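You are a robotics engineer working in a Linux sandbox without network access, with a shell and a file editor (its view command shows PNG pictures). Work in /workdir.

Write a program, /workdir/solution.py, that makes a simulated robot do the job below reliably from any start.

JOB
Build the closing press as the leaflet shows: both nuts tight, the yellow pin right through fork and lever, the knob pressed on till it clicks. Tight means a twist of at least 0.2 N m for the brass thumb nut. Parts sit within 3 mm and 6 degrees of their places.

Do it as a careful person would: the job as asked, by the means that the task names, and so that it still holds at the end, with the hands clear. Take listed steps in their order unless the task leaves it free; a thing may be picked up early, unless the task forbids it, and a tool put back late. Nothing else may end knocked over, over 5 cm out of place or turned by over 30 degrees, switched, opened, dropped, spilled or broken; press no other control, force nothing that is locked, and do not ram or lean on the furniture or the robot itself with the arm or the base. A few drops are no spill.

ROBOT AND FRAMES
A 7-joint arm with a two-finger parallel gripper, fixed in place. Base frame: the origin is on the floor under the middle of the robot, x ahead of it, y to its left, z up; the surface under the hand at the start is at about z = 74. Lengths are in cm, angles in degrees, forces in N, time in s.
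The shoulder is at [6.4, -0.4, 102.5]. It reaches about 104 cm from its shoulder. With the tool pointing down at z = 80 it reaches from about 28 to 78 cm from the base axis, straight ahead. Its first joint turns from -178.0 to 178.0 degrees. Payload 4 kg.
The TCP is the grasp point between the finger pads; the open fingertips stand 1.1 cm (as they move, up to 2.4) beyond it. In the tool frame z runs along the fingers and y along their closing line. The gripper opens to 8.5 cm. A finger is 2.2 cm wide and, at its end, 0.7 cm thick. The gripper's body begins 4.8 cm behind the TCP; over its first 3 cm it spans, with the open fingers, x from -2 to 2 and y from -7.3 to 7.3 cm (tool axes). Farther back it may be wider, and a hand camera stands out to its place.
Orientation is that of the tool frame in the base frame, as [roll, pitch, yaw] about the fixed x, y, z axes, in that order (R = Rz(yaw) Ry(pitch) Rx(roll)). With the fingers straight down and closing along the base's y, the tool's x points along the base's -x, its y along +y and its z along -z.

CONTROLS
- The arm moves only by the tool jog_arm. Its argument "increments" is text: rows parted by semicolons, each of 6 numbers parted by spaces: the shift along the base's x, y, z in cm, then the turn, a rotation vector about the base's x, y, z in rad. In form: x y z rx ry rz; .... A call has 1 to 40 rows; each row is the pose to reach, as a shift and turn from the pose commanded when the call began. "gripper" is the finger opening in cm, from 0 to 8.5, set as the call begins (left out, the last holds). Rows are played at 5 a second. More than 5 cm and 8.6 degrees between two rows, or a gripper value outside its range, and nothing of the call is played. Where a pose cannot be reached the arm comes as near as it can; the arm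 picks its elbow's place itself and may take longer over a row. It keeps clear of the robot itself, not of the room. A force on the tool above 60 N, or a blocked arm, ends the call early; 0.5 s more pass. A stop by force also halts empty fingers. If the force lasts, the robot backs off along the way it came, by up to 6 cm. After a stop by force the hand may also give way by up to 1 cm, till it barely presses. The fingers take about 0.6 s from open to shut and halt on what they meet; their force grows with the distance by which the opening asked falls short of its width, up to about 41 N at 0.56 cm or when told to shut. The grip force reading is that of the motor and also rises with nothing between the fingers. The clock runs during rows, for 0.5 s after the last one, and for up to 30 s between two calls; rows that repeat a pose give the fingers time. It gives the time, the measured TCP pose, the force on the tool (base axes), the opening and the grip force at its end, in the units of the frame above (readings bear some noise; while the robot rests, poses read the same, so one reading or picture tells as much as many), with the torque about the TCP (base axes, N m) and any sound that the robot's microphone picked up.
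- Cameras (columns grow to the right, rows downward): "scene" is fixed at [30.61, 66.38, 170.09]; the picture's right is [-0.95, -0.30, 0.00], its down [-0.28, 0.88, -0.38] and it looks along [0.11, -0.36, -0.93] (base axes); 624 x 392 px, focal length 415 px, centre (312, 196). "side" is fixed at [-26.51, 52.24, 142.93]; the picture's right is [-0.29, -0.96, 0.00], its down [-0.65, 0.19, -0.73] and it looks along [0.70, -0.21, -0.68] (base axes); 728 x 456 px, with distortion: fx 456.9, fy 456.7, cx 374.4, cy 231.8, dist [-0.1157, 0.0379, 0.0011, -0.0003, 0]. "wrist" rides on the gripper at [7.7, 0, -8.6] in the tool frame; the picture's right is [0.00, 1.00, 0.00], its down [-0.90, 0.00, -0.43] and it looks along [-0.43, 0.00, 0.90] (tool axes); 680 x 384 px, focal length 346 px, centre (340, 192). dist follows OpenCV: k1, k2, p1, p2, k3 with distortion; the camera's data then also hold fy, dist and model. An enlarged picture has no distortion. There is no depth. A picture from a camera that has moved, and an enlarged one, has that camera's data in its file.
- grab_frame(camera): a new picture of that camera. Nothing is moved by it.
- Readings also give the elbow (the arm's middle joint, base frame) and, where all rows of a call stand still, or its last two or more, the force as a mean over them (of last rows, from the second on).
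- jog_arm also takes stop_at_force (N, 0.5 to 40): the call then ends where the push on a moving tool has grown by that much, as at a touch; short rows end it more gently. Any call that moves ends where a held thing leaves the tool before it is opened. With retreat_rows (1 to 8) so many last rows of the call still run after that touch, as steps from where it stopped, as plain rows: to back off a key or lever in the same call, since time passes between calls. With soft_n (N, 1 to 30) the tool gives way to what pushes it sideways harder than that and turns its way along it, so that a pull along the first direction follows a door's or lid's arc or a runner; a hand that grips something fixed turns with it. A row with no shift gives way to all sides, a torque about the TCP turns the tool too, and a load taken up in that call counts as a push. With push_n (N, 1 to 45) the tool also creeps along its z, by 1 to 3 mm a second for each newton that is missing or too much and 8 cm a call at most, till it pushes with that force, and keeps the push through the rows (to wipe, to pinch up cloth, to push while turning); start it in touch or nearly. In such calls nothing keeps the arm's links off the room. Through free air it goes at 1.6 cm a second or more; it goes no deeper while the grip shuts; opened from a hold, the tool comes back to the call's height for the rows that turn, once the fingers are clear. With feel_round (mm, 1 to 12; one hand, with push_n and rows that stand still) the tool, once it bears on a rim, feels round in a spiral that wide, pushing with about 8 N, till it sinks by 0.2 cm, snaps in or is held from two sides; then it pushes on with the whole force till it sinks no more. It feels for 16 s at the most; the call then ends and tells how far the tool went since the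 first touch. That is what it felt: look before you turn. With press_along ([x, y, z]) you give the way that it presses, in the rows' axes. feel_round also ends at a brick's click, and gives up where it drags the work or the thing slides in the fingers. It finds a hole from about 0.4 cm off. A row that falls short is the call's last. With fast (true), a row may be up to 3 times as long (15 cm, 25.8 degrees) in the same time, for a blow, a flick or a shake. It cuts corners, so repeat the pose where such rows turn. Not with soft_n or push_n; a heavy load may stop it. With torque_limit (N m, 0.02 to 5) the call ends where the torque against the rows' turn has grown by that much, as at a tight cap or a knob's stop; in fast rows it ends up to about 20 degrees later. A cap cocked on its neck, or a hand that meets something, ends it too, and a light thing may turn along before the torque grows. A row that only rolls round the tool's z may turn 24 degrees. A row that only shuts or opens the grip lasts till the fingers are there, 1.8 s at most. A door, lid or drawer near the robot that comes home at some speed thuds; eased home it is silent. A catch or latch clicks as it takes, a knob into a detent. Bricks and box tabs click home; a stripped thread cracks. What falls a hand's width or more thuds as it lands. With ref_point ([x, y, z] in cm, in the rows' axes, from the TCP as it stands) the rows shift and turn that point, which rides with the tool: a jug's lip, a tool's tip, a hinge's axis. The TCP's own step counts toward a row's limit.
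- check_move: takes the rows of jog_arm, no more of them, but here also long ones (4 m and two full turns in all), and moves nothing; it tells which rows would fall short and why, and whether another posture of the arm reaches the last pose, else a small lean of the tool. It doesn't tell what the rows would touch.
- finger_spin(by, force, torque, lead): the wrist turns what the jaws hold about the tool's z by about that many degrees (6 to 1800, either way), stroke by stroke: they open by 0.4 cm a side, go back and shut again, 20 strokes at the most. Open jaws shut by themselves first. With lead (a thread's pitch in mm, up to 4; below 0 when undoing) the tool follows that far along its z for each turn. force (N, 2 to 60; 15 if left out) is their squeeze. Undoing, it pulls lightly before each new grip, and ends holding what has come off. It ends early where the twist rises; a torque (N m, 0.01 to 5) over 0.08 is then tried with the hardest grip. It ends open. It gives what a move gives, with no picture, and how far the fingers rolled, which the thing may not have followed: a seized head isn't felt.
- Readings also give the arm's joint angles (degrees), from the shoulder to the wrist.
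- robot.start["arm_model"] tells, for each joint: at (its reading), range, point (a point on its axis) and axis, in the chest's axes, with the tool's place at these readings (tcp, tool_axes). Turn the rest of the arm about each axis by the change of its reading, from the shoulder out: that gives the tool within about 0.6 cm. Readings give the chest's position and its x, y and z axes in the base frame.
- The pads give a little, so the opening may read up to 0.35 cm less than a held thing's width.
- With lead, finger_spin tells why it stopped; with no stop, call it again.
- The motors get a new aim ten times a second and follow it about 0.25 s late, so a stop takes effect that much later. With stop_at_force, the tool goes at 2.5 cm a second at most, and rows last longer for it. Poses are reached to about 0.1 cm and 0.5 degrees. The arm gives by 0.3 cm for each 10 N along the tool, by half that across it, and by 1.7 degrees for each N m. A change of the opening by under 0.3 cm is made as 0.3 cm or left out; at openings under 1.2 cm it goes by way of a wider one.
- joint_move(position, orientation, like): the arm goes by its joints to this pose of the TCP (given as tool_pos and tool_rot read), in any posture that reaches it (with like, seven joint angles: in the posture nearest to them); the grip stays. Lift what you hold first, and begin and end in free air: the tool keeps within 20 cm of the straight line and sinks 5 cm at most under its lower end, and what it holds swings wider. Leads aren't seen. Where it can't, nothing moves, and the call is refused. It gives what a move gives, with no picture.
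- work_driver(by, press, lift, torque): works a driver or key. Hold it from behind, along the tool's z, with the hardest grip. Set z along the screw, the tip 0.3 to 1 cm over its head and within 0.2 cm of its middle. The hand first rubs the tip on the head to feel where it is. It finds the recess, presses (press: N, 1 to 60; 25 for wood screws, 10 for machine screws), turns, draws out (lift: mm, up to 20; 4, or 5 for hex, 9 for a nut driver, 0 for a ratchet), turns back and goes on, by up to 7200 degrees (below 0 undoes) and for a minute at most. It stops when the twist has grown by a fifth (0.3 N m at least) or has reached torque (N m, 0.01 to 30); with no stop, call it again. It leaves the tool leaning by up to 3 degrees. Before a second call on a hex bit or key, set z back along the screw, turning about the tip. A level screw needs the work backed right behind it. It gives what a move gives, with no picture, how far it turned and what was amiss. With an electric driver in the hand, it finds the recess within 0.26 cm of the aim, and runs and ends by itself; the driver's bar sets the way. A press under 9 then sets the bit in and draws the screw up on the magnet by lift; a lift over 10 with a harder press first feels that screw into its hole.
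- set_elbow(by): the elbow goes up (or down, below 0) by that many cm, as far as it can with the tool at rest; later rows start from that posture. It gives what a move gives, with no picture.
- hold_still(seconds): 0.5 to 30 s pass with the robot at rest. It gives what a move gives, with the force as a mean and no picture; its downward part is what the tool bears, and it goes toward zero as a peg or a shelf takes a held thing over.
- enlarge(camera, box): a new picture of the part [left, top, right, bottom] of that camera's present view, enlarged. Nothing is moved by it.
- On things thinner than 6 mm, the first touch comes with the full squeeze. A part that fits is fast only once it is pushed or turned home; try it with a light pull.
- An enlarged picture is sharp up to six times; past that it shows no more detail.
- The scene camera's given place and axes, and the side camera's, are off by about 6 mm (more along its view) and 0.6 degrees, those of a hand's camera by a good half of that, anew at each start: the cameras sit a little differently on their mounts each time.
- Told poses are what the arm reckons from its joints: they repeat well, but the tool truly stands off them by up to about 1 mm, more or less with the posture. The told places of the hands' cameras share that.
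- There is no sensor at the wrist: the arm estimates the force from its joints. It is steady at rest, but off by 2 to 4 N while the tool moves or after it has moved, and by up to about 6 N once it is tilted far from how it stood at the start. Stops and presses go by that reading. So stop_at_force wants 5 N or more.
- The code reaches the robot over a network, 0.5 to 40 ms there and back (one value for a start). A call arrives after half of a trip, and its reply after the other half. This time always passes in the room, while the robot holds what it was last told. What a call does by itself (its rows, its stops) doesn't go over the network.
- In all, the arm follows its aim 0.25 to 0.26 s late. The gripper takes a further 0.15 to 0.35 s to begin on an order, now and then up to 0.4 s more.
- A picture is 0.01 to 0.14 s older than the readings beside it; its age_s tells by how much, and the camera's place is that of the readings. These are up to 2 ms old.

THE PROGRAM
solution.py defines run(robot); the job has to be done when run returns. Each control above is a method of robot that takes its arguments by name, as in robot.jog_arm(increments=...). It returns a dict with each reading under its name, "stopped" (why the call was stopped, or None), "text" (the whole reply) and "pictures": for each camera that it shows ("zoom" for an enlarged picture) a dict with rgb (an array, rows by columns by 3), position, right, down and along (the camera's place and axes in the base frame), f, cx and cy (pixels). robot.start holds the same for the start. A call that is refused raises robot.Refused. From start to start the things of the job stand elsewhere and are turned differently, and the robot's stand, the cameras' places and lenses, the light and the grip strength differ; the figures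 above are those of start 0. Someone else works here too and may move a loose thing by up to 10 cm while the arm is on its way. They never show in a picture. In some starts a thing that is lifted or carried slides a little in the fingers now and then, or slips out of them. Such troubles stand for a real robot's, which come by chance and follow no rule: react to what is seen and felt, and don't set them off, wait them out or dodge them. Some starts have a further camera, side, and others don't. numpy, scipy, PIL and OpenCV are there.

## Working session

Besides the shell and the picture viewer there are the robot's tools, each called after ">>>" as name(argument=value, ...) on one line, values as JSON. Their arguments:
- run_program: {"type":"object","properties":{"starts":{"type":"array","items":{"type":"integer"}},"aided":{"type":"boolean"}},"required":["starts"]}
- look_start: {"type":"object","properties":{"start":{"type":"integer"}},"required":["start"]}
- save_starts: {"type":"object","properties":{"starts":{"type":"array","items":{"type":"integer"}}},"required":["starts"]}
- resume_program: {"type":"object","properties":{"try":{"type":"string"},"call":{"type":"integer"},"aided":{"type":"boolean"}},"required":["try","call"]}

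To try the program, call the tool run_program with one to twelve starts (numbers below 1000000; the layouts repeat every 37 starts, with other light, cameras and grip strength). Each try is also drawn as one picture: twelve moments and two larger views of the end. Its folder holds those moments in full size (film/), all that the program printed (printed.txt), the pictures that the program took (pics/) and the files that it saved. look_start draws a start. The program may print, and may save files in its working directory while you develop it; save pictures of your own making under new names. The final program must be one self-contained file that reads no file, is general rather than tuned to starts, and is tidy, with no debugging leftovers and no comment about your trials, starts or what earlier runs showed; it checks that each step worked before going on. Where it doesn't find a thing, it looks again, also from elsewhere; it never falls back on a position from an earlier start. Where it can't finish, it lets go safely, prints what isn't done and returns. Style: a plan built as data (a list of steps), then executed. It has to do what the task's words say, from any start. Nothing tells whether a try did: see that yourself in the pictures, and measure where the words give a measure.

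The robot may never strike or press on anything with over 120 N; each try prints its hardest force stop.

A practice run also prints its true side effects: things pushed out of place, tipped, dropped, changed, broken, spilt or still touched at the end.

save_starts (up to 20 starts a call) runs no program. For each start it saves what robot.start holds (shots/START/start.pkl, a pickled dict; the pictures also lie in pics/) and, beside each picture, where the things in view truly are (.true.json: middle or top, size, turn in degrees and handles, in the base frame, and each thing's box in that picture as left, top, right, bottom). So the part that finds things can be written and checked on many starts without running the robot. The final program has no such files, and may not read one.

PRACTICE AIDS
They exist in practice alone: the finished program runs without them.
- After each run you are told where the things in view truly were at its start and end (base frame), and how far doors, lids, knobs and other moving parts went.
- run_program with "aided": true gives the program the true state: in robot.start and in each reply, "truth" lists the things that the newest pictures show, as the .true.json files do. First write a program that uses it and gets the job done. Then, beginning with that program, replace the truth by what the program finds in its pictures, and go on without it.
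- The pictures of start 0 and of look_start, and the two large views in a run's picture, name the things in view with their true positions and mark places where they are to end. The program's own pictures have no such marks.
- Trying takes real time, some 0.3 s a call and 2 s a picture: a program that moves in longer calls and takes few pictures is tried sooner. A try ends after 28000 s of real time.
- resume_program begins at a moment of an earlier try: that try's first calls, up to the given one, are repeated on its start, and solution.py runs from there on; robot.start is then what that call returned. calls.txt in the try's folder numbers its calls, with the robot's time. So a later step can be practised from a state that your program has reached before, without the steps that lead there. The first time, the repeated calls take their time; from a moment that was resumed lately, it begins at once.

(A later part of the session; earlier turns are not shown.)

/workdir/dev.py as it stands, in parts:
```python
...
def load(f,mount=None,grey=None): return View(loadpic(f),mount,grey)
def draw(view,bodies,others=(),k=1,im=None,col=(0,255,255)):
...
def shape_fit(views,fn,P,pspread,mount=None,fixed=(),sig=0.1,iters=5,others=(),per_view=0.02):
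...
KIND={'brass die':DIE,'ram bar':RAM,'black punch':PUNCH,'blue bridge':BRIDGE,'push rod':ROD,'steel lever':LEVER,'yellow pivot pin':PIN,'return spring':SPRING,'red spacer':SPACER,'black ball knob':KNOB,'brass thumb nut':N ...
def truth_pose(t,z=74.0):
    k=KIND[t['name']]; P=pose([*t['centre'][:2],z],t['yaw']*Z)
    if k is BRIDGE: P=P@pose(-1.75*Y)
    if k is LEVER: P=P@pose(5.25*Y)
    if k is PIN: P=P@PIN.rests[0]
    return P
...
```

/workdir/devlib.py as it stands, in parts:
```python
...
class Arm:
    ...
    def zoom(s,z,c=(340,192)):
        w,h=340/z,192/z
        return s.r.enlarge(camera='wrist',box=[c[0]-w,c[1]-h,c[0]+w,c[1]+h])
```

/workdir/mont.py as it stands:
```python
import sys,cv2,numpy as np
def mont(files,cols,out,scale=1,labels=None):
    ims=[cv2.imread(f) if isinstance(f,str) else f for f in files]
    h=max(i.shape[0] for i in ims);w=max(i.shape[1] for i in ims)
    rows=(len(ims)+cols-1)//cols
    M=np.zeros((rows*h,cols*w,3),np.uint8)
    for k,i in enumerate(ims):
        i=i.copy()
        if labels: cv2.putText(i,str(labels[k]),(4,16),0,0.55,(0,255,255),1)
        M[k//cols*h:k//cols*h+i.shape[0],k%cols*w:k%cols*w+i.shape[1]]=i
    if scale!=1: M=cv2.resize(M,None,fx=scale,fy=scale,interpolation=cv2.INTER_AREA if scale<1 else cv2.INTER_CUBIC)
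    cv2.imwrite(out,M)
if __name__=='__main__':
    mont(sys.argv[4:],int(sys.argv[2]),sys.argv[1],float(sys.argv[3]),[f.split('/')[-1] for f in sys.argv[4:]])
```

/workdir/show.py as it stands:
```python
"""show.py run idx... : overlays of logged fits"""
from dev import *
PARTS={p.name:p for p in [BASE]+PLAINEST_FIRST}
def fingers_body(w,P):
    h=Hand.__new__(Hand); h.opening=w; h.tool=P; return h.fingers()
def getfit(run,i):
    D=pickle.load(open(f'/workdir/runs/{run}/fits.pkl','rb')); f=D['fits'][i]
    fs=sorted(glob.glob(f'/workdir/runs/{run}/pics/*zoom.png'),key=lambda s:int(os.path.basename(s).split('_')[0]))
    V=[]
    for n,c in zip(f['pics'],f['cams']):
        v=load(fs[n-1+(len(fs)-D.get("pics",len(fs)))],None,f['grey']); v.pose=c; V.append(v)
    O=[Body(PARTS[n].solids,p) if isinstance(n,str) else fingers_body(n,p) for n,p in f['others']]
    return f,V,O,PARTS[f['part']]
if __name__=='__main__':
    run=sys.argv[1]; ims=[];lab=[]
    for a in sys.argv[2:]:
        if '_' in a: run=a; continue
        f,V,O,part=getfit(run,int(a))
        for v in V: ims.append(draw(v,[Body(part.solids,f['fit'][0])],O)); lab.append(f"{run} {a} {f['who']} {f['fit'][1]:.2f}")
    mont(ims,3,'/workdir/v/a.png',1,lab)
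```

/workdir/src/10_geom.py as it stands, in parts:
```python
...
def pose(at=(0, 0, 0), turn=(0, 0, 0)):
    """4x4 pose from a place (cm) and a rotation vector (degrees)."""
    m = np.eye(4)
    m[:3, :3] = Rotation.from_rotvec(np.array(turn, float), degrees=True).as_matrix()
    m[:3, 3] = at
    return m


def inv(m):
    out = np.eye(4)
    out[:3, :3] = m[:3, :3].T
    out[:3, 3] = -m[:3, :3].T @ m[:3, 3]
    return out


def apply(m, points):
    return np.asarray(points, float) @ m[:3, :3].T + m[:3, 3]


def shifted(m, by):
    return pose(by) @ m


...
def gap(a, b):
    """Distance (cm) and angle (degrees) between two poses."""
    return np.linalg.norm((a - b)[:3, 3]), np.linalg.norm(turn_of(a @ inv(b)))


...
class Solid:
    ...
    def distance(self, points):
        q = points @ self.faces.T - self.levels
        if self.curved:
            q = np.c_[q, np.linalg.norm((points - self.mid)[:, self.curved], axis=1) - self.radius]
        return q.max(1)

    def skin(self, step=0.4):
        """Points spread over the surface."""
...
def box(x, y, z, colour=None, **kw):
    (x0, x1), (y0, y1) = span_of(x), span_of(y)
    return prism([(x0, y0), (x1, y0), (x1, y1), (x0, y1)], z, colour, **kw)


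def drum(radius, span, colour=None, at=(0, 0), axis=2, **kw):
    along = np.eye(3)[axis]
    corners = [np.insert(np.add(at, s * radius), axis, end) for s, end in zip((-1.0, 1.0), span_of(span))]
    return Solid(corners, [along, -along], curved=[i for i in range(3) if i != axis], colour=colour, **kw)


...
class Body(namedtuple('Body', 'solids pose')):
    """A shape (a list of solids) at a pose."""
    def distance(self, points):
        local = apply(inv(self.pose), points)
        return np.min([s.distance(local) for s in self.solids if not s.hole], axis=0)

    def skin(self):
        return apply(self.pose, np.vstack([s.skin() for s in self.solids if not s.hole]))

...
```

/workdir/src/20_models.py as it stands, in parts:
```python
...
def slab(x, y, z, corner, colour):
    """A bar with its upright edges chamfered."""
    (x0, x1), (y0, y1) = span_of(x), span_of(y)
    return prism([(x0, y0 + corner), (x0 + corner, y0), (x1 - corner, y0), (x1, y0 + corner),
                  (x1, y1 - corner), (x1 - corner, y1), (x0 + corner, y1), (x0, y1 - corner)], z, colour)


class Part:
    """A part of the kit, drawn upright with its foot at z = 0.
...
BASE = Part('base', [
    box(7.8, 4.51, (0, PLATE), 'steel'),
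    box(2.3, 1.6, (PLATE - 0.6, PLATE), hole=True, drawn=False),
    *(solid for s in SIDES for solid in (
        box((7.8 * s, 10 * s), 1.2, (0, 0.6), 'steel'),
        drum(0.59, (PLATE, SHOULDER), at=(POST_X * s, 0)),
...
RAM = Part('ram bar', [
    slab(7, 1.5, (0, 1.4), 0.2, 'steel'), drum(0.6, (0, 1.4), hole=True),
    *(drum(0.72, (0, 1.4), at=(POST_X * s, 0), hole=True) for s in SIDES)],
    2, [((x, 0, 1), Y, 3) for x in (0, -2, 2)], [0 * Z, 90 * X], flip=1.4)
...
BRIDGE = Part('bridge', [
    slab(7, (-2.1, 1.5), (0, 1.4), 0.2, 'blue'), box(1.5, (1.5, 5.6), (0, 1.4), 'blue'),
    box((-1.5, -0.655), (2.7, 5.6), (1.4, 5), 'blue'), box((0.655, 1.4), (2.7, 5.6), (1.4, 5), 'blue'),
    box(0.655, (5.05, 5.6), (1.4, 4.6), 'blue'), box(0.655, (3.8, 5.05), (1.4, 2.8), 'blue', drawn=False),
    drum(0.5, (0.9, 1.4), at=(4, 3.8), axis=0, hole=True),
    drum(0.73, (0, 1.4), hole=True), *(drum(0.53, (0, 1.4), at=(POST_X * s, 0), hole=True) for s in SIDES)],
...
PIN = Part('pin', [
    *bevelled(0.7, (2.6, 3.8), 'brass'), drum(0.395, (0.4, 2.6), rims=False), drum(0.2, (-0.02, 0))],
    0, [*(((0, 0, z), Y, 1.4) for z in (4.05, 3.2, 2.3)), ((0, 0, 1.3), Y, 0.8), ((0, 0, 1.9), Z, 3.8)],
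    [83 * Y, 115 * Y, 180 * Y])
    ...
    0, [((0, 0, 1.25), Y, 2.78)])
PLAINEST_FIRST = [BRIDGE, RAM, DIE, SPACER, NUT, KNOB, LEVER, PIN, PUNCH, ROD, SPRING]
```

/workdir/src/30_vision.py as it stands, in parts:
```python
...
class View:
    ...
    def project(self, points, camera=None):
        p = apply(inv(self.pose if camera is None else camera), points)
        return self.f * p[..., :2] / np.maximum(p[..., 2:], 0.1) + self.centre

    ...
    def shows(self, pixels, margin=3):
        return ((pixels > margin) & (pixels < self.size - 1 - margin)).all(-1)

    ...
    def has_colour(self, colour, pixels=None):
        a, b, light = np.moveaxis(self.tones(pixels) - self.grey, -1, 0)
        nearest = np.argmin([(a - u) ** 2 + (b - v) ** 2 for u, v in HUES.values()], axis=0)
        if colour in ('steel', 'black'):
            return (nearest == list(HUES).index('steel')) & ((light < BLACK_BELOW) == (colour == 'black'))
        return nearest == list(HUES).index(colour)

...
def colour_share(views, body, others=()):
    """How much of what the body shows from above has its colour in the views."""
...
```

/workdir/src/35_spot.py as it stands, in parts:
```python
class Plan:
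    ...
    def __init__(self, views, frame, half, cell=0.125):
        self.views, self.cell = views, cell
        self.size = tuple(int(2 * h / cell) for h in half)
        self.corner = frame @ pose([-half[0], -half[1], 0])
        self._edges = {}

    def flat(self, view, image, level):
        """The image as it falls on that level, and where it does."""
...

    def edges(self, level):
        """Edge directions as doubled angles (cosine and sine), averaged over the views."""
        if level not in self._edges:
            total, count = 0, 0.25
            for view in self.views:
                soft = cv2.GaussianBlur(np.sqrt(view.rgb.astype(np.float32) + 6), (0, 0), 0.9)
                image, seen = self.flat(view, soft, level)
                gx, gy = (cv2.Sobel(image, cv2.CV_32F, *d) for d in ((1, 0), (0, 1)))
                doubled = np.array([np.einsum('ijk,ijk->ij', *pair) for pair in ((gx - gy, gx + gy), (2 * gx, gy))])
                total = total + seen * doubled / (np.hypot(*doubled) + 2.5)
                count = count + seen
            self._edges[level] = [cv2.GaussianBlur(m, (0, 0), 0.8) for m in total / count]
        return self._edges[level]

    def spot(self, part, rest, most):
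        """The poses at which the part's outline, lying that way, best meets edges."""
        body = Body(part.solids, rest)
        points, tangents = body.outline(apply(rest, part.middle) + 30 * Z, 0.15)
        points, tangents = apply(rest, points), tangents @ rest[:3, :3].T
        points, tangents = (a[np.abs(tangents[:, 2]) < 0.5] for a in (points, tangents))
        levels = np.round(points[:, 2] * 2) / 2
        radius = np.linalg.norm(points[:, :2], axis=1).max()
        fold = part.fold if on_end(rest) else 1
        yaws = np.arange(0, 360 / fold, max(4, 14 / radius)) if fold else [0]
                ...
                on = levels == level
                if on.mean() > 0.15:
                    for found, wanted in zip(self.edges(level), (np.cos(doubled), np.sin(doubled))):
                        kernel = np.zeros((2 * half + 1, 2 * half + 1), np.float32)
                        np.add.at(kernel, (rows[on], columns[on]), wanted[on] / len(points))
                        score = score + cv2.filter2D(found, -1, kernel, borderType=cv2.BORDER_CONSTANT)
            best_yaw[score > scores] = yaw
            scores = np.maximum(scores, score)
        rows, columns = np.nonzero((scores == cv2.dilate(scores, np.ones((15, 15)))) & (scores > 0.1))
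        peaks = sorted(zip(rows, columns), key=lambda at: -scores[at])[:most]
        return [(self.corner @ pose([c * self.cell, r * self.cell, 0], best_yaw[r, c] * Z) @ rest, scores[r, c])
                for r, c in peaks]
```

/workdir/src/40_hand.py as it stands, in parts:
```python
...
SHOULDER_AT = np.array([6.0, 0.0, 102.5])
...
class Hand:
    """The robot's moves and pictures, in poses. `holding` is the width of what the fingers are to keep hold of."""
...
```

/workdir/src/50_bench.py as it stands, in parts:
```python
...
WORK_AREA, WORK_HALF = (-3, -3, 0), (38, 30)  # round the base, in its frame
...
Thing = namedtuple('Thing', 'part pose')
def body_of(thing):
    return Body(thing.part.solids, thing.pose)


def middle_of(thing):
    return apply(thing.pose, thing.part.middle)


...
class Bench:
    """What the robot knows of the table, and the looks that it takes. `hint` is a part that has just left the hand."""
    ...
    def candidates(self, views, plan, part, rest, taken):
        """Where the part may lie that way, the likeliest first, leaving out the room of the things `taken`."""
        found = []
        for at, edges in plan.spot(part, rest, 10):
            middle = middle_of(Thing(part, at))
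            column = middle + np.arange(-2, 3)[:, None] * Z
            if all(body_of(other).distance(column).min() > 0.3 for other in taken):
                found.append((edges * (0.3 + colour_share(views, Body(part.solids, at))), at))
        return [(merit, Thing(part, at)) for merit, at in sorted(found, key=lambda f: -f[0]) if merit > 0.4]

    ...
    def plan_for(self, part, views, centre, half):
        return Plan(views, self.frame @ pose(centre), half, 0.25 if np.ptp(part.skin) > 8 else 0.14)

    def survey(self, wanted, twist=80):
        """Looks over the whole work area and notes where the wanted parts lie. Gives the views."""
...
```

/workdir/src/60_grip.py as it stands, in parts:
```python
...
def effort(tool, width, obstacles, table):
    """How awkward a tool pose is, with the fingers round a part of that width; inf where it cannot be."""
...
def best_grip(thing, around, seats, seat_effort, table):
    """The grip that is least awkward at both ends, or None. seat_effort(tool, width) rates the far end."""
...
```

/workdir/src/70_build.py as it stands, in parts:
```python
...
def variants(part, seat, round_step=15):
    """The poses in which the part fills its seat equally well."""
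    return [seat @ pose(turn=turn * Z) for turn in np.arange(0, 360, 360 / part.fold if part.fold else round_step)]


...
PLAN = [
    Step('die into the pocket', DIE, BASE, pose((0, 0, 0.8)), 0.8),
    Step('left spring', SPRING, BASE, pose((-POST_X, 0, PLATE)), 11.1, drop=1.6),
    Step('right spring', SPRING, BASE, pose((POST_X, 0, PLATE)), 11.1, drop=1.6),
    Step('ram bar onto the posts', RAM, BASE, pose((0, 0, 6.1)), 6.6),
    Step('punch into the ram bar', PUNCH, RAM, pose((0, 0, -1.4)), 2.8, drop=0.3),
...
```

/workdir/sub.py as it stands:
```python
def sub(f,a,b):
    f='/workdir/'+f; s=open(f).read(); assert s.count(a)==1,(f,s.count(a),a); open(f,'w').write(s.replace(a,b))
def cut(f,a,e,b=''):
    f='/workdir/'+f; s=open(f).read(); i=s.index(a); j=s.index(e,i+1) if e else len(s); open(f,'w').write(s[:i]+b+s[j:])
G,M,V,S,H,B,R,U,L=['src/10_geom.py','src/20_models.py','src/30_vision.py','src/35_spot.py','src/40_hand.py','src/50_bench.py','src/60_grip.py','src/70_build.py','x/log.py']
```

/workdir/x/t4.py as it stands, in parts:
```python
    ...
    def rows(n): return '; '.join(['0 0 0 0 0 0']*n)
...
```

View /workdir/v/a.png

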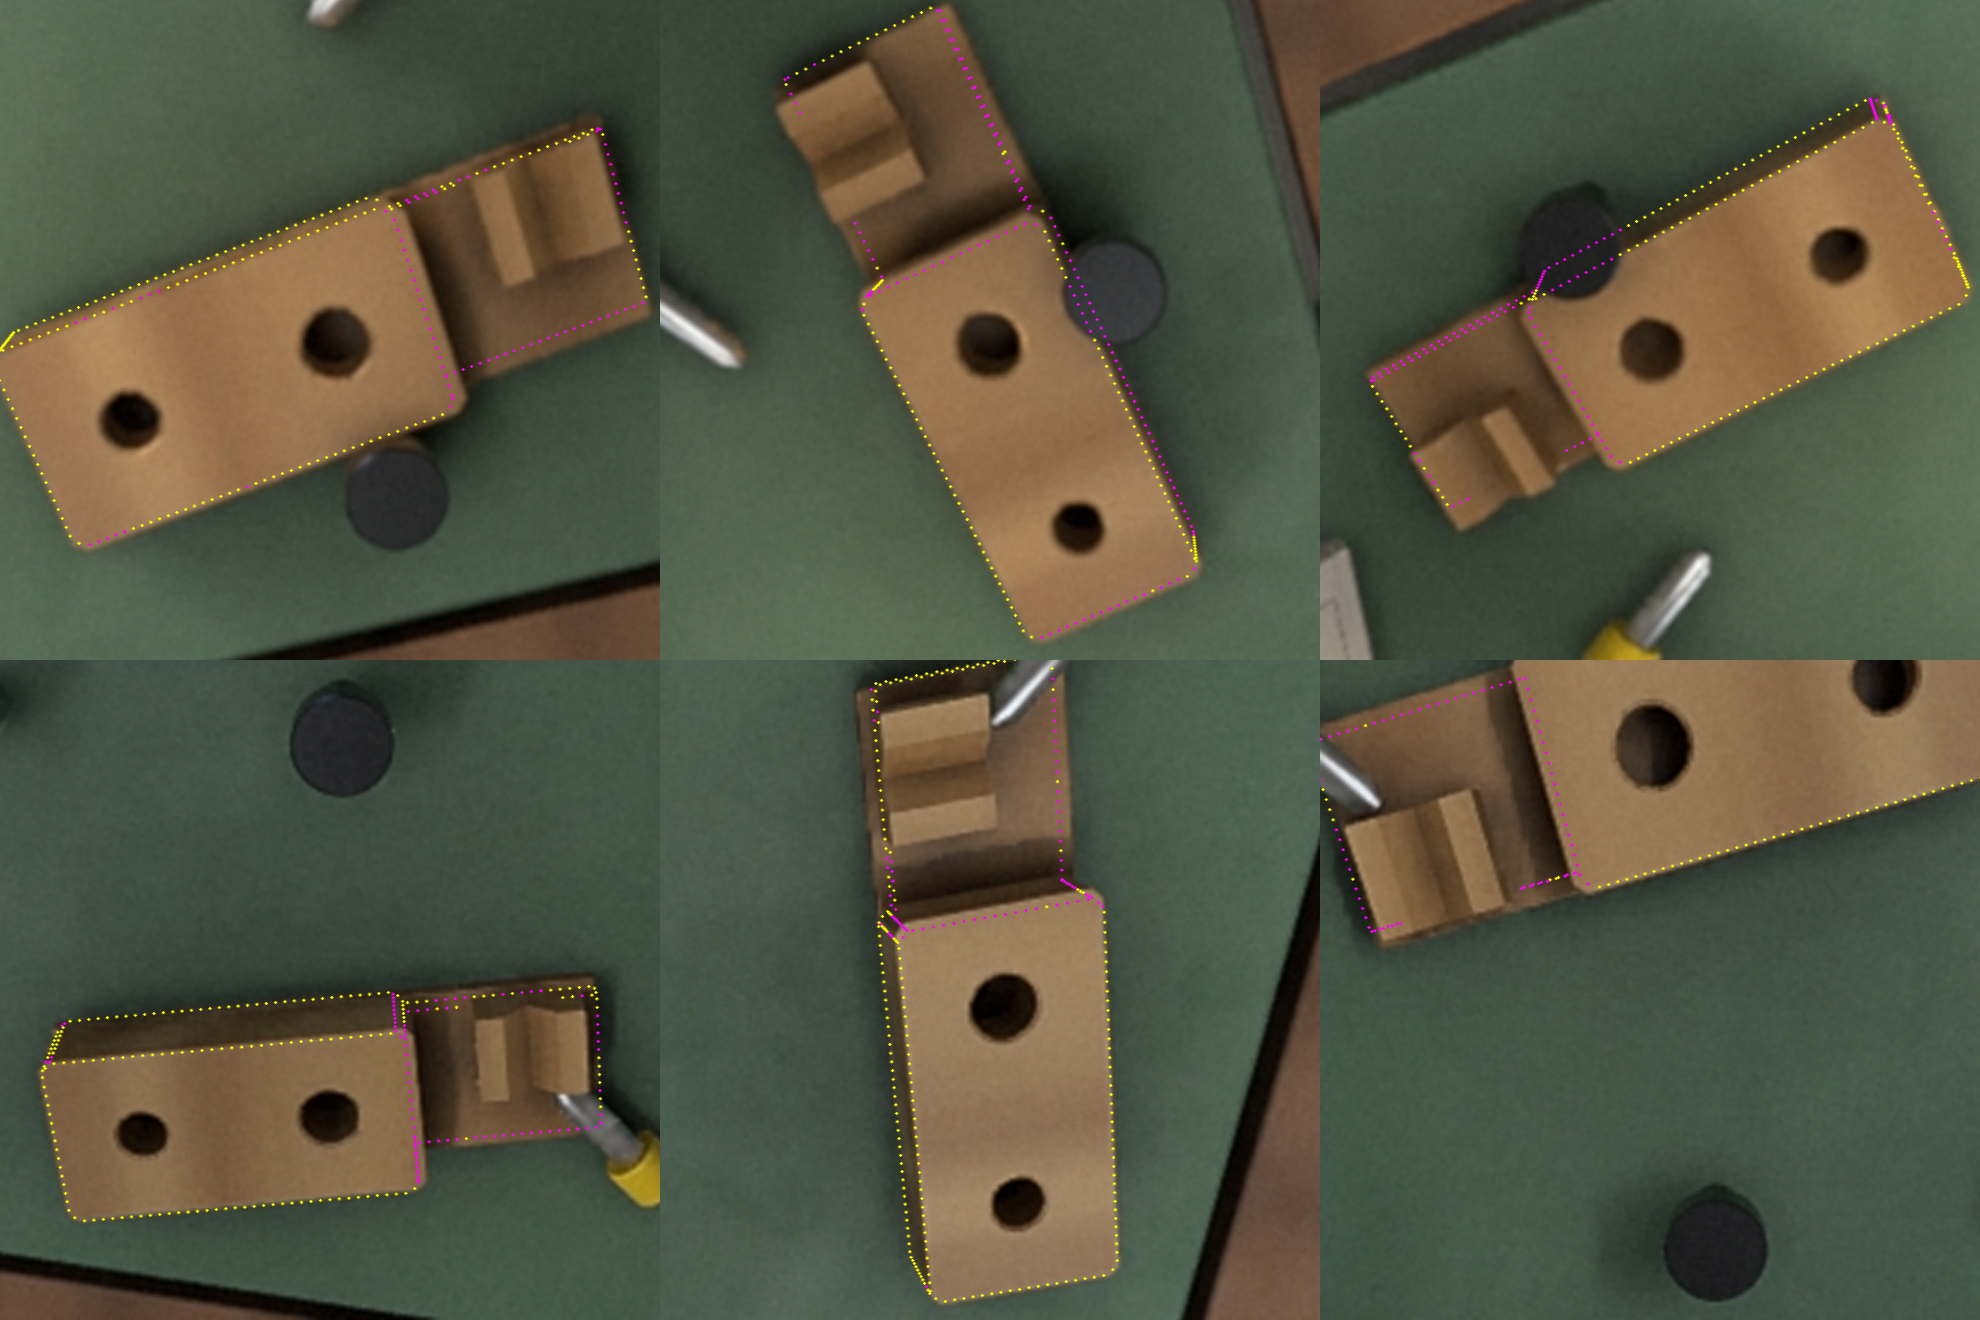

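```bash
cd /workdir && cat > m8.py <<'E'
from show import *
def rack(w=2.0,y0=-6.2,y1=1.9,h=2.3,y2=6.2,h2=0.5,cx0=-1.6,cx=0.3,cy0=3.3,cy1=5.8,ch=1.6,c=0.15,a=-3.9,ra=0.56,b=0.0,rb=0.66):
    return [slab(w,(y0,y1),(0,h),c,'wood'),box(w,(y1,y2),(0,h2),'wood'),box((cx0,cx),(cy0,cy1),(h2,ch),'wood'),drum(ra,(0,h),at=(0,a),hole=True),drum(rb,(0,h),at=(0,b),hole=True)]
L=pickle.load(open('layouts.pkl','rb'))
ims=[]
for run,i,s in (('029_start6',94,6),('029_start18',67,18)):
    f,V,O,part=getfit(run,i)
    t=[t for t in L[s][1] if 'rack' in t['name']][0]
    P=pose([*t['centre'][:2],74],t['yaw']*Z)
    S,P=shape_fit(V,rack,P,(0.1,0.1,0.03,0,0,1),fixed=('y0','h','c'),sig=0.25,iters=6)
    for v in V:
        c=v.project(np.array(t['centre']))
        im=draw(v,[Body(S,P)],[],2)
        x,y=np.clip((c*2).astype(int),[220,220],[1360-220,768-220]); ims.append(im[y-220:y+220,x-220:x+220])
cv2.imwrite('v/a.png',np.vstack([np.hstack(ims[:3]),np.hstack(ims[3:])]))
E
python3 m8.py
```

```text
{'w': 2.02, 'y1': 2.072, 'y2': 6.24, 'h2': 0.46, 'cx0': -1.808, 'cx': 0.249, 'cy0': 3.434, 'cy1': 5.892, 'ch': 1.768, 'a': -4.176, 'ra': 0.529, 'b': 0.034, 'rb': 0.634}  pose [65.661 34.646 74.026] [  0.      0.    -37.544]
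{'w': 2.013, 'y1': 2.044, 'y2': 6.252, 'h2': 0.427, 'cx0': -1.815, 'cx': 0.219, 'cy0': 3.423, 'cy1': 5.869, 'ch': 1.763, 'a': -4.176, 'ra': 0.545, 'b': 0.027, 'rb': 0.649}  pose [47.139 37.167 73.98 ] [ -0.   -0.  -28.6]
```

View /workdir/v/a.png

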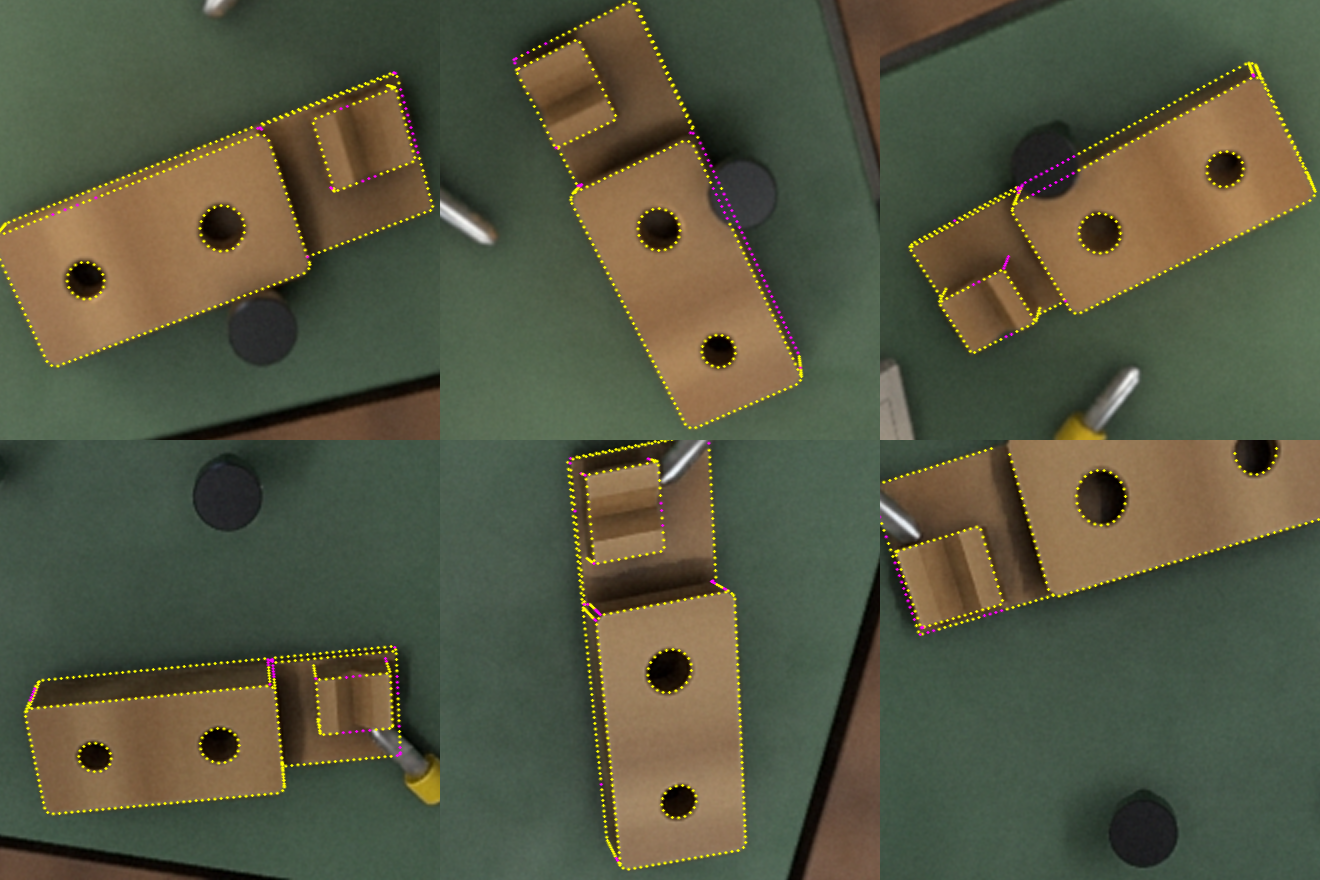

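```bash
cd /workdir && cp -r src /tmp/src_ctx5 && python3 - <<'E'
from sub import *
sub(M,"PLAINEST_FIRST = [BRIDGE, RAM,","""RACK = Part('rack', [
    slab(2.02, (-6.2, 2.06), (0, 2.3), 0.15, 'wood'), box(2.02, (2.06, 6.24), (0, 0.45), 'wood'),
    box((-1.81, 0.23), (3.43, 5.88), (0.45, 1.77), 'wood'),
    drum(0.54, (0, 2.3), at=(0, -4.18), hole=True), drum(0.64, (0, 2.3), hole=True)],
    1)
PLAINEST_FIRST = [BRIDGE, RACK, RAM,""")
E
python3 - <<'E'
from dev import *
L=pickle.load(open('layouts.pkl','rb'))
for s in (5,7,23,25,33):
    fs=sorted(glob.glob(f'runs/*_start{s}/state_0.pkl')+glob.glob(f'runs/*_start{s}/state.pkl'))
    T={}
    for f in glob.glob(f'shots/{s}/pics/*.true.json'):
        j=json.load(open(f)); j=j if isinstance(j,list) else j.get('things',j)
        for t in j: T[(t['name'],tuple(t['centre']))]=t
    print(s,fs[-1:],len(T))
    if fs: L[s]=(pickle.load(open(fs[-1],'rb'))['frame'],list(T.values()))
pickle.dump(L,open('layouts.pkl','wb'))
print({s:len([t for t in T if t['name'] in KIND]) for s,(B,T) in L.items()})
print({t['name'] for s,(B,T) in L.items() for t in T})
E
```

```text
5 ['runs/029_start5/state_0.pkl'] 14
7 ['runs/018_start7/state_0.pkl'] 14
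23 ['runs/011_start23/state.pkl'] 14
25 [] 14
33 ['runs/011_start33/state.pkl'] 16
{0: 14, 1: 14, 2: 14, 3: 14, 4: 14, 6: 14, 8: 14, 9: 14, 10: 14, 11: 14, 12: 14, 13: 14, 14: 14, 15: 14, 16: 14, 17: 14, 18: 14, 19: 14, 20: 14, 21: 14, 22: 14, 24: 14, 26: 14, 27: 14, 28: 14, 29: 14, 30: 14, 31: 14, 32: 14, 34: 14, 35: 14, 36: 14, 5: 14, 7: 14, 23: 14, 33: 14}
{'return spring', 'steel lever', 'blue bridge', 'yellow pivot pin', 'leaflet', 'ram bar', 'push rod', 'brass die', 'black ball knob', 'brass thumb nut', 'grey outlet spout', 'red spacer', 'pin rack', 'white thumb nut', 'black punch', 'red catch cup', 'yellow funnel'}
```

```bash
cd /workdir && cat > t_lay.py <<'E'
"""offline grip feasibility on the true layouts"""
from dev import *
import multiprocessing as mp
L=pickle.load(open('layouts.pkl','rb'))
KIND['pin rack']=RACK
def things_of(s):
    B,T=L[s]; z=B[2,3]; out=[]
    for t in T:
        if t['name'] in KIND:
            P=truth_pose(t,z)
            if KIND[t['name']] is PIN and t['tilt']>20: P=pose(t['centre'],t['yaw']*Z)@pose(turn=(90+t['tilt'])*Y)@pose(-1.9*Z)
            out.append(Thing(KIND[t['name']],P))
    if not any(t.part is RACK for t in out): out.append(Thing(RACK,B@pose((18.3,2.8,0))))
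    return B,out
def leaf(B):
    return apply(B,[(x,16+z/2.05,z) for x in np.arange(-25,25,0.5) for z in np.arange(0,16,0.5)])
def pts(things,c): return np.vstack([body_of(t).skin() for t in things if gap(t.pose,pose(c))[0]<30]+[np.zeros((0,3))])
def one(s):
    B,loose=things_of(s); built=[Thing(BASE,B)]; msg=[]; table=B[2,3]; first=list(loose); costs=[]
    for i,step in enumerate(PLAN):
        host=next(t for t in built if t.part is step.host).pose
        press=np.vstack([body_of(t).skin() for t in built])
        def se(tool,width):
            sight=0 if step.camera is None else 15*(1-tool[:3,0]@host[:3,:3]@step.camera)
            return effort(shifted(tool,step.drop*Z),width,press,table)+sight
        res=[]
        for th in [t for t in loose if t.part is step.part]:
            ar=np.vstack([pts([t for t in built+loose if t is not th],middle_of(th)),leaf(B)])
            g=best_grip(th,ar,variants(step.part,host@step.seat),se,table)
            res.append((g.cost if g else 999,th,ar))
        c,th,ar=min(res,key=lambda r:r[0]); costs.append(c)
        if c>=999:
            free=lambda tool,w:0
            now=best_grip(th,ar,[th.pose],free,table)
            ar0=np.vstack([pts([t for t in built[:1]+first if t is not th],middle_of(th)),leaf(B)])
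            early=best_grip(th,ar0,[th.pose],free,table)
            sk=body_of(th).skin(); near=sorted((round(float(body_of(t).distance(sk).min()),2),t.part.name) for t in built+loose if t is not th)[:2]
            msg.append(f"{i}:{th.part.name}@{apply(inv(B),middle_of(th))[:2].round(1)} r{np.linalg.norm((middle_of(th)-SHOULDER_AT)[:2]):.0f} {'stage' if now else 'EARLY' if early else 'NONE'} {near}")
        loose=[t for t in loose if t is not th]; built.append(Thing(step.part,host@step.seat))
    return s,msg,max([c for c in costs if c<999])
if __name__=='__main__':
    with mp.Pool(2) as p:
        for s,msg,c in p.imap(one,[int(a) for a in sys.argv[1:]] or sorted(L)):
            print(s,round(c),'\n      '.join(msg),flush=True)
E
time OMP_NUM_THREADS=1 python3 t_lay.py
```

```text
0 94 
1 82 
2 52 
3 93 
4 53 12:pin@[19.1 13.8] r65 stage [(2.13, 'rack'), (9.93, 'base')]
5 77 9:thumb nut@[3.8 6.3] r68 EARLY [(0.45, 'base'), (3.46, 'die')]
      10:push rod@[-1.3 10. ] r73 EARLY [(4.86, 'base'), (5.7, 'bridge')]
6 63 11:lever@[ -6.5 -13.3] r50 stage [(2.55, 'base'), (5.56, 'die')]
7 56 12:pin@[23.2  4.3] r69 stage [(1.02, 'rack'), (11.34, 'base')]
8 164 12:pin@[5.5 8.9] r72 EARLY [(3.3, 'base'), (6.31, 'die')]
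9 68 
10 79 6:spacer@[-22.7  19.5] r82 NONE [(14.09, 'base'), (17.96, 'thumb nut')]
11 126 
12 53 
13 58 9:thumb nut@[-8.8  3.3] r50 NONE [(-0.32, 'base'), (2.45, 'spring')]
      12:pin@[5.4 8.5] r55 stage [(2.11, 'base'), (5.12, 'die')]
14 109 9:thumb nut@[2.4 5.2] r69 NONE [(-0.63, 'base'), (2.38, 'die')]
15 53 
16 111 10:push rod@[-10.4  11.9] r76 stage [(6.74, 'base'), (8.3, 'bridge')]
      12:pin@[8.4 5.7] r67 stage [(-0.32, 'base'), (3.61, 'spring')]
17 85 3:ram bar@[-0.5 -5.6] r46 NONE [(-0.45, 'base'), (2.27, 'pin')]
      12:pin@[ 7.4 -1. ] r49 NONE [(-0.43, 'base'), (0.32, 'spring')]
18 53 4:punch@[7.2 0.3] r54 stage [(-0.76, 'base'), (-0.13, 'spring')]
      6:spacer@[-27.  21.] r84 NONE [(17.91, 'base'), (22.36, 'thumb nut')]
      12:pin@[16.  8.] r62 stage [(0.08, 'rack'), (5.39, 'base')]
19 53 10:push rod@[ 0.9 10.3] r62 stage [(5.16, 'base'), (5.7, 'bridge')]
20 53 6:spacer@[-25.9  19.7] r89 NONE [(12.63, 'thumb nut'), (16.78, 'base')]
      12:pin@[ 6.8 13.3] r75 stage [(7.45, 'rack'), (7.81, 'base')]
21 54 
22 69 
23 76 
24 75 
26 103 10:push rod@[-1.7  7. ] r70 EARLY [(1.92, 'base'), (4.93, 'die')]
27 60 
28 91 0:die@[24.6  4.2] r69 stage [(2.4, 'rack'), (6.24, 'punch')]
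29 83 
30 78 
31 95 
32 67 
33 53 
34 78 
35 64 12:pin@[1.8 9.6] r62 stage [(3.04, 'base'), (6.05, 'die')]
36 52 9:thumb nut@[-3.7  8.1] r68 EARLY [(2.25, 'base'), (5.26, 'die')]
real	3m39.581s
user	4m53.184s
sys	2m16.198s
```

```bash
cd /workdir && cat >> dev.py <<'E'
PARTS={p.name:p for p in [BASE]+PLAINEST_FIRST}
def zooms(run): return sorted(glob.glob(f'/workdir/runs/{run}/pics/*zoom.png'),key=lambda s:int(os.path.basename(s).split('_')[0]))
def bench_of(run,tag=0):
    d=pickle.load(open(f'/workdir/runs/{run}/state_{tag}.pkl','rb')); h=Hand.__new__(Hand); h.mount,h.grey=d['mount'],d['grey']
    b=Bench(h); b.frame=d['frame']; b.built=[Thing(PARTS[n],p) for n,p in d['built']]; b.loose=[Thing(PARTS[n],p) for n,p in d['loose']]
    return b,d
def scan_of(run):
    b,d=bench_of(run); fs=[f for f in zooms(run) if int(os.path.basename(f).split('_')[0])<=d['call']]
    return b,[load(f,d['mount'],d['grey']) for f in fs[-12:]]
KIND['pin rack']=RACK
E
ls runs/029_start9/pics | head -30 | tr '\n' ' '; cat > t_sv.py <<'E'
from dev import *
L=pickle.load(open('layouts.pkl','rb'))
for run in sys.argv[1:]:
    s=int(run.split('start')[1])%37
    b,V=scan_of(run); b.scan=lambda *a:V
    b.survey([st.part for st in PLAN]+[RACK]); out=[]
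    for t in L[s][1]:
        if t['name'] in KIND:
            c=[np.linalg.norm((middle_of(x)-t['centre'])[:2]) for x in b.loose if x.part is KIND[t['name']]]
            if not c or min(c)>0.45: out.append((t['name'],t['centre'],round(min(c),1) if c else None))
    print(run,len(b.loose),out,flush=True)
E
python3 t_sv.py 029_start{1,2,4,5,6,9,17,18}
```

```text
000_scene.json 000_scene.png 000_side.json 000_side.png 000_wrist.json 000_wrist.png 005_zoom.json 005_zoom.png 008_zoom.json 008_zoom.png 010_zoom.json 010_zoom.png 012_zoom.json 012_zoom.png 015_zoom.json 015_zoom.png 018_zoom.json 018_zoom.png 020_zoom.json 020_zoom.png 021_zoom.json 021_zoom.png 025_zoom.json 025_zoom.png 027_zoom.json 027_zoom.png 030_zoom.json 030_zoom.png 032_zoom.json 032_zoom.png 029_start1 15 [('return spring', [16.9, 44.1, 76.2], np.float64(0.7))]
029_start2 15 [('return spring', [40.1, 0.2, 76.2], np.float64(25.5))]
029_start4 13 [('yellow pivot pin', [54.8, 42.7, 74.6], None), ('return spring', [23.0, 58.3, 76.2], np.float64(17.2)), ('return spring', [16.7, 57.5, 76.2], np.float64(21.8))]
029_start5 14 [('yellow pivot pin', [46.8, -59.9, 74.6], None), ('return spring', [67.3, -33.1, 76.2], np.float64(21.1))]
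029_start6 15 [('return spring', [50.8, 54.5, 76.2], np.float64(4.8))]
029_start9 15 [('return spring', [43.4, 34.9, 76.2], np.float64(31.6))]
029_start17 14 [('yellow pivot pin', [40.2, 35.5, 75.5], None), ('return spring', [29.6, 63.8, 76.2], np.float64(7.5))]
029_start18 14 [('yellow pivot pin', [51.9, 41.9, 74.9], None)]
```

```bash
cd /workdir && cat > t_sp.py <<'E'
from dev import *
L=pickle.load(open('layouts.pkl','rb'))
name=sys.argv[1]; part=KIND[name]; rows=[]
for run in sys.argv[2:]:
    s=int(run.split('start')[1])%37
    b,V=scan_of(run); plan=b.plan_for(PIN,V,WORK_AREA,WORK_HALF)
    T=[t for t in L[s][1] if t['name']==name]; out=[]
    for at,e in plan.spot(part,part.rests[0],14):
        m=middle_of(Thing(part,at)); t=min(L[s][1],key=lambda t:np.linalg.norm((m-t['centre'])[:2])); d=np.linalg.norm((m-t['centre'])[:2])
        out.append(f"{'**' if t['name']==name and d<1 else ''}{t['name'].split()[-1] if d<4 else '?'} {e:.2f}/{colour_share(V,Body(part.solids,at)):.2f}")
    print(run,'; '.join(out))
    for t in T:
        ims=[]
        for v in V:
            c=v.project(np.array(t['centre']))
            if v.shows(c,30): x,y=c.astype(int); ims.append(cv2.resize(v.rgb[y-30:y+30,x-30:x+30,::-1],None,fx=2,fy=2))
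        rows.append(np.hstack((ims+[np.zeros((120,120,3),np.uint8)]*5)[:5]))
rows+=[rows[0]*0]*(-len(rows)%3)
cv2.imwrite('v/a.png',np.vstack([np.hstack(rows[i:i+3]) for i in range(0,len(rows),3)]))
E
python3 t_sp.py 'return spring' 029_start{2,4,5,6,9,17}
```

```text
029_start2 ? 0.66/0.36; ? 0.56/0.48; **spring 0.52/0.91; punch 0.50/0.29; ? 0.43/0.96; **spring 0.41/0.93; ? 0.39/0.35; ? 0.37/0.08; ? 0.35/0.00; ? 0.34/0.49; spacer 0.34/0.00; ? 0.34/0.32; rod 0.33/0.05; bridge 0.31/0.00
029_start4 ? 0.61/0.14; ? 0.59/0.21; punch 0.50/0.11; ? 0.43/0.98; spacer 0.43/0.00; ? 0.41/0.31; ? 0.39/0.26; bridge 0.38/0.00; **spring 0.37/0.61; ? 0.37/0.38; ? 0.34/0.46; spacer 0.33/0.00; ? 0.33/1.00; ? 0.33/0.00
029_start5 punch 0.52/0.21; ? 0.50/0.44; **spring 0.50/0.67; **spring 0.49/0.39; ? 0.47/0.69; spacer 0.46/0.00; ? 0.37/0.37; ? 0.36/0.62; rod 0.36/0.02; ? 0.34/0.00; bridge 0.34/0.00; ? 0.33/0.84; ? 0.31/0.00; ? 0.31/0.27
029_start6 ? 0.61/0.21; spacer 0.51/0.00; spacer 0.50/0.00; **spring 0.50/0.48; **spring 0.47/0.65; ? 0.46/0.28; ? 0.45/1.00; ? 0.44/0.25; ? 0.41/0.93; ? 0.39/0.48; ? 0.37/0.19; nut 0.36/0.00; punch 0.36/0.00; ? 0.35/0.91
029_start9 ? 0.51/0.33; punch 0.49/0.17; **spring 0.46/0.77; ? 0.43/0.36; ? 0.40/0.90; **spring 0.38/0.93; ? 0.38/0.86; ? 0.37/0.44; ? 0.36/0.24; ? 0.36/0.55; pin 0.36/0.03; ? 0.34/0.00; ? 0.34/0.80; rod 0.33/0.16
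029_start17 punch 0.54/0.38; **spring 0.49/0.76; ? 0.46/0.62; **spring 0.45/0.34; ? 0.44/1.00; rod 0.42/0.18; ? 0.42/0.80; ? 0.38/0.48; ? 0.37/0.19; spacer 0.37/0.02; ? 0.36/0.40; ? 0.35/0.33; ? 0.33/0.55; ? 0.32/0.00
```

View /workdir/v/a.png

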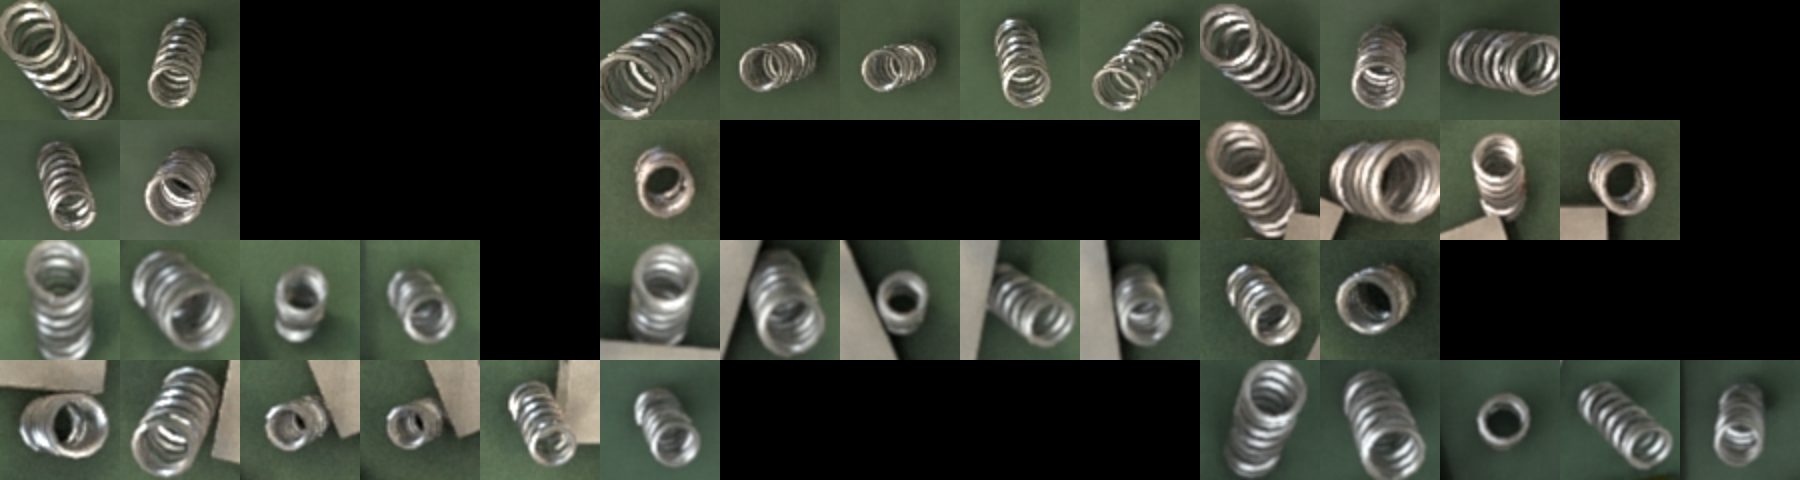

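```bash
cd /workdir && python3 - <<'E'
from sub import *
sub(S,'''        self._edges = {}
''','''        self._edges, self._mat = {}, None
''')
sub(S,'''    def edges(self, level):''','''    def mat(self):
        """Where at least one view sees the bare mat."""
        if self._mat is None:
            shown = [np.prod(self.flat(v, v.has_colour('mat').astype(np.float32), 0), axis=0) for v in self.views]
            self._mat = cv2.morphologyEx(np.max(shown, axis=0), cv2.MORPH_OPEN, np.ones((3, 3)))
        return self._mat

    def edges(self, level):''')
sub(S,'''    def spot(self, part, rest, most):
        """The poses at which the part's outline, lying that way, best meets edges."""''','''    def spot(self, part, rest, most, on_mat=False):
        """The poses at which the part's outline, lying that way, best meets edges."""''')
sub(S,'''        rows, columns = np.nonzero((scores''','''        if on_mat:
            scores *= np.minimum(cv2.blur(self.mat(), (2 * half + int(2.4 / self.cell),) * 2) / 0.35, 1)
        rows, columns = np.nonzero((scores''')
sub(B,"plan.spot(part, rest, 10)","plan.spot(part, rest, 16, on_mat=True)")
E
sed -i 's/part.rests\[0\],14)/part.rests[0],8,True)/' t_sp.py; python3 t_sp.py 'return spring' 029_start{2,4,5,6,9,17}; python3 t_sp.py 'yellow pivot pin' 029_start{1,2,4,5,6,9,17,18}
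```

```text
029_start2 **spring 0.52/0.91; punch 0.50/0.29; ? 0.43/0.96; **spring 0.41/0.93; ? 0.34/0.49; spacer 0.34/0.00; rod 0.33/0.05; bridge 0.31/0.00
029_start4 punch 0.50/0.11; ? 0.43/0.98; spacer 0.43/0.00; bridge 0.38/0.00; **spring 0.37/0.61; spacer 0.33/0.00; ? 0.32/0.90; ? 0.31/0.00
029_start5 punch 0.52/0.21; **spring 0.50/0.67; **spring 0.49/0.39; spacer 0.46/0.00; rod 0.36/0.02; ? 0.34/0.00; bridge 0.34/0.00; ? 0.33/0.84
029_start6 spacer 0.51/0.00; spacer 0.50/0.00; **spring 0.50/0.48; **spring 0.47/0.65; ? 0.45/1.00; ? 0.41/0.93; nut 0.36/0.00; punch 0.36/0.00
029_start9 punch 0.49/0.17; **spring 0.46/0.77; ? 0.40/0.90; **spring 0.38/0.93; pin 0.36/0.03; rod 0.33/0.16; spacer 0.31/0.01; ? 0.31/0.00
029_start17 punch 0.54/0.38; **spring 0.49/0.76; **spring 0.45/0.34; ? 0.44/1.00; rod 0.42/0.18; spacer 0.37/0.02; ? 0.32/0.00; spacer 0.32/0.03
029_start1 **pin 0.39/0.98; die 0.36/0.95; ? 0.36/0.00; rack 0.35/0.00; ? 0.34/0.00; ? 0.32/0.00; ? 0.32/0.00; ? 0.31/0.00
029_start2 **pin 0.42/0.89; ? 0.35/0.00; ? 0.34/0.00; ? 0.34/0.00; rack 0.33/0.00; die 0.33/0.78; ? 0.32/0.00; ? 0.31/0.00
029_start4 die 0.39/0.81; rack 0.35/0.00; ? 0.34/0.00; **pin 0.34/0.64; ? 0.34/0.00; ? 0.33/0.00; ? 0.33/0.00; ? 0.32/0.00
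029_start5 ? 0.38/0.00; die 0.38/0.80; ? 0.36/0.00; ? 0.34/0.00; ? 0.33/0.00; ? 0.33/0.00; ? 0.32/0.00; nut 0.32/0.24
029_start6 **pin 0.44/0.91; die 0.40/0.96; ? 0.36/0.00; ? 0.36/0.00; ? 0.36/0.00; ? 0.33/0.00; ? 0.32/0.00; lever 0.32/0.00
029_start9 **pin 0.37/0.96; ? 0.36/0.00; rack 0.35/0.00; ? 0.33/0.00; die 0.32/0.59; ? 0.31/0.00; ? 0.31/0.00; ? 0.30/0.00
029_start17 **pin 0.36/0.73; ? 0.36/0.00; bridge 0.34/0.00; ? 0.34/0.00; ? 0.33/0.00; die 0.32/0.96; ? 0.32/0.00; spout 0.32/0.00
029_start18 **pin 0.39/1.00; ? 0.37/0.00; ? 0.37/0.00; pin 0.36/0.00; die 0.33/0.70; pin 0.33/0.00; ? 0.31/0.00; ? 0.31/0.00
```

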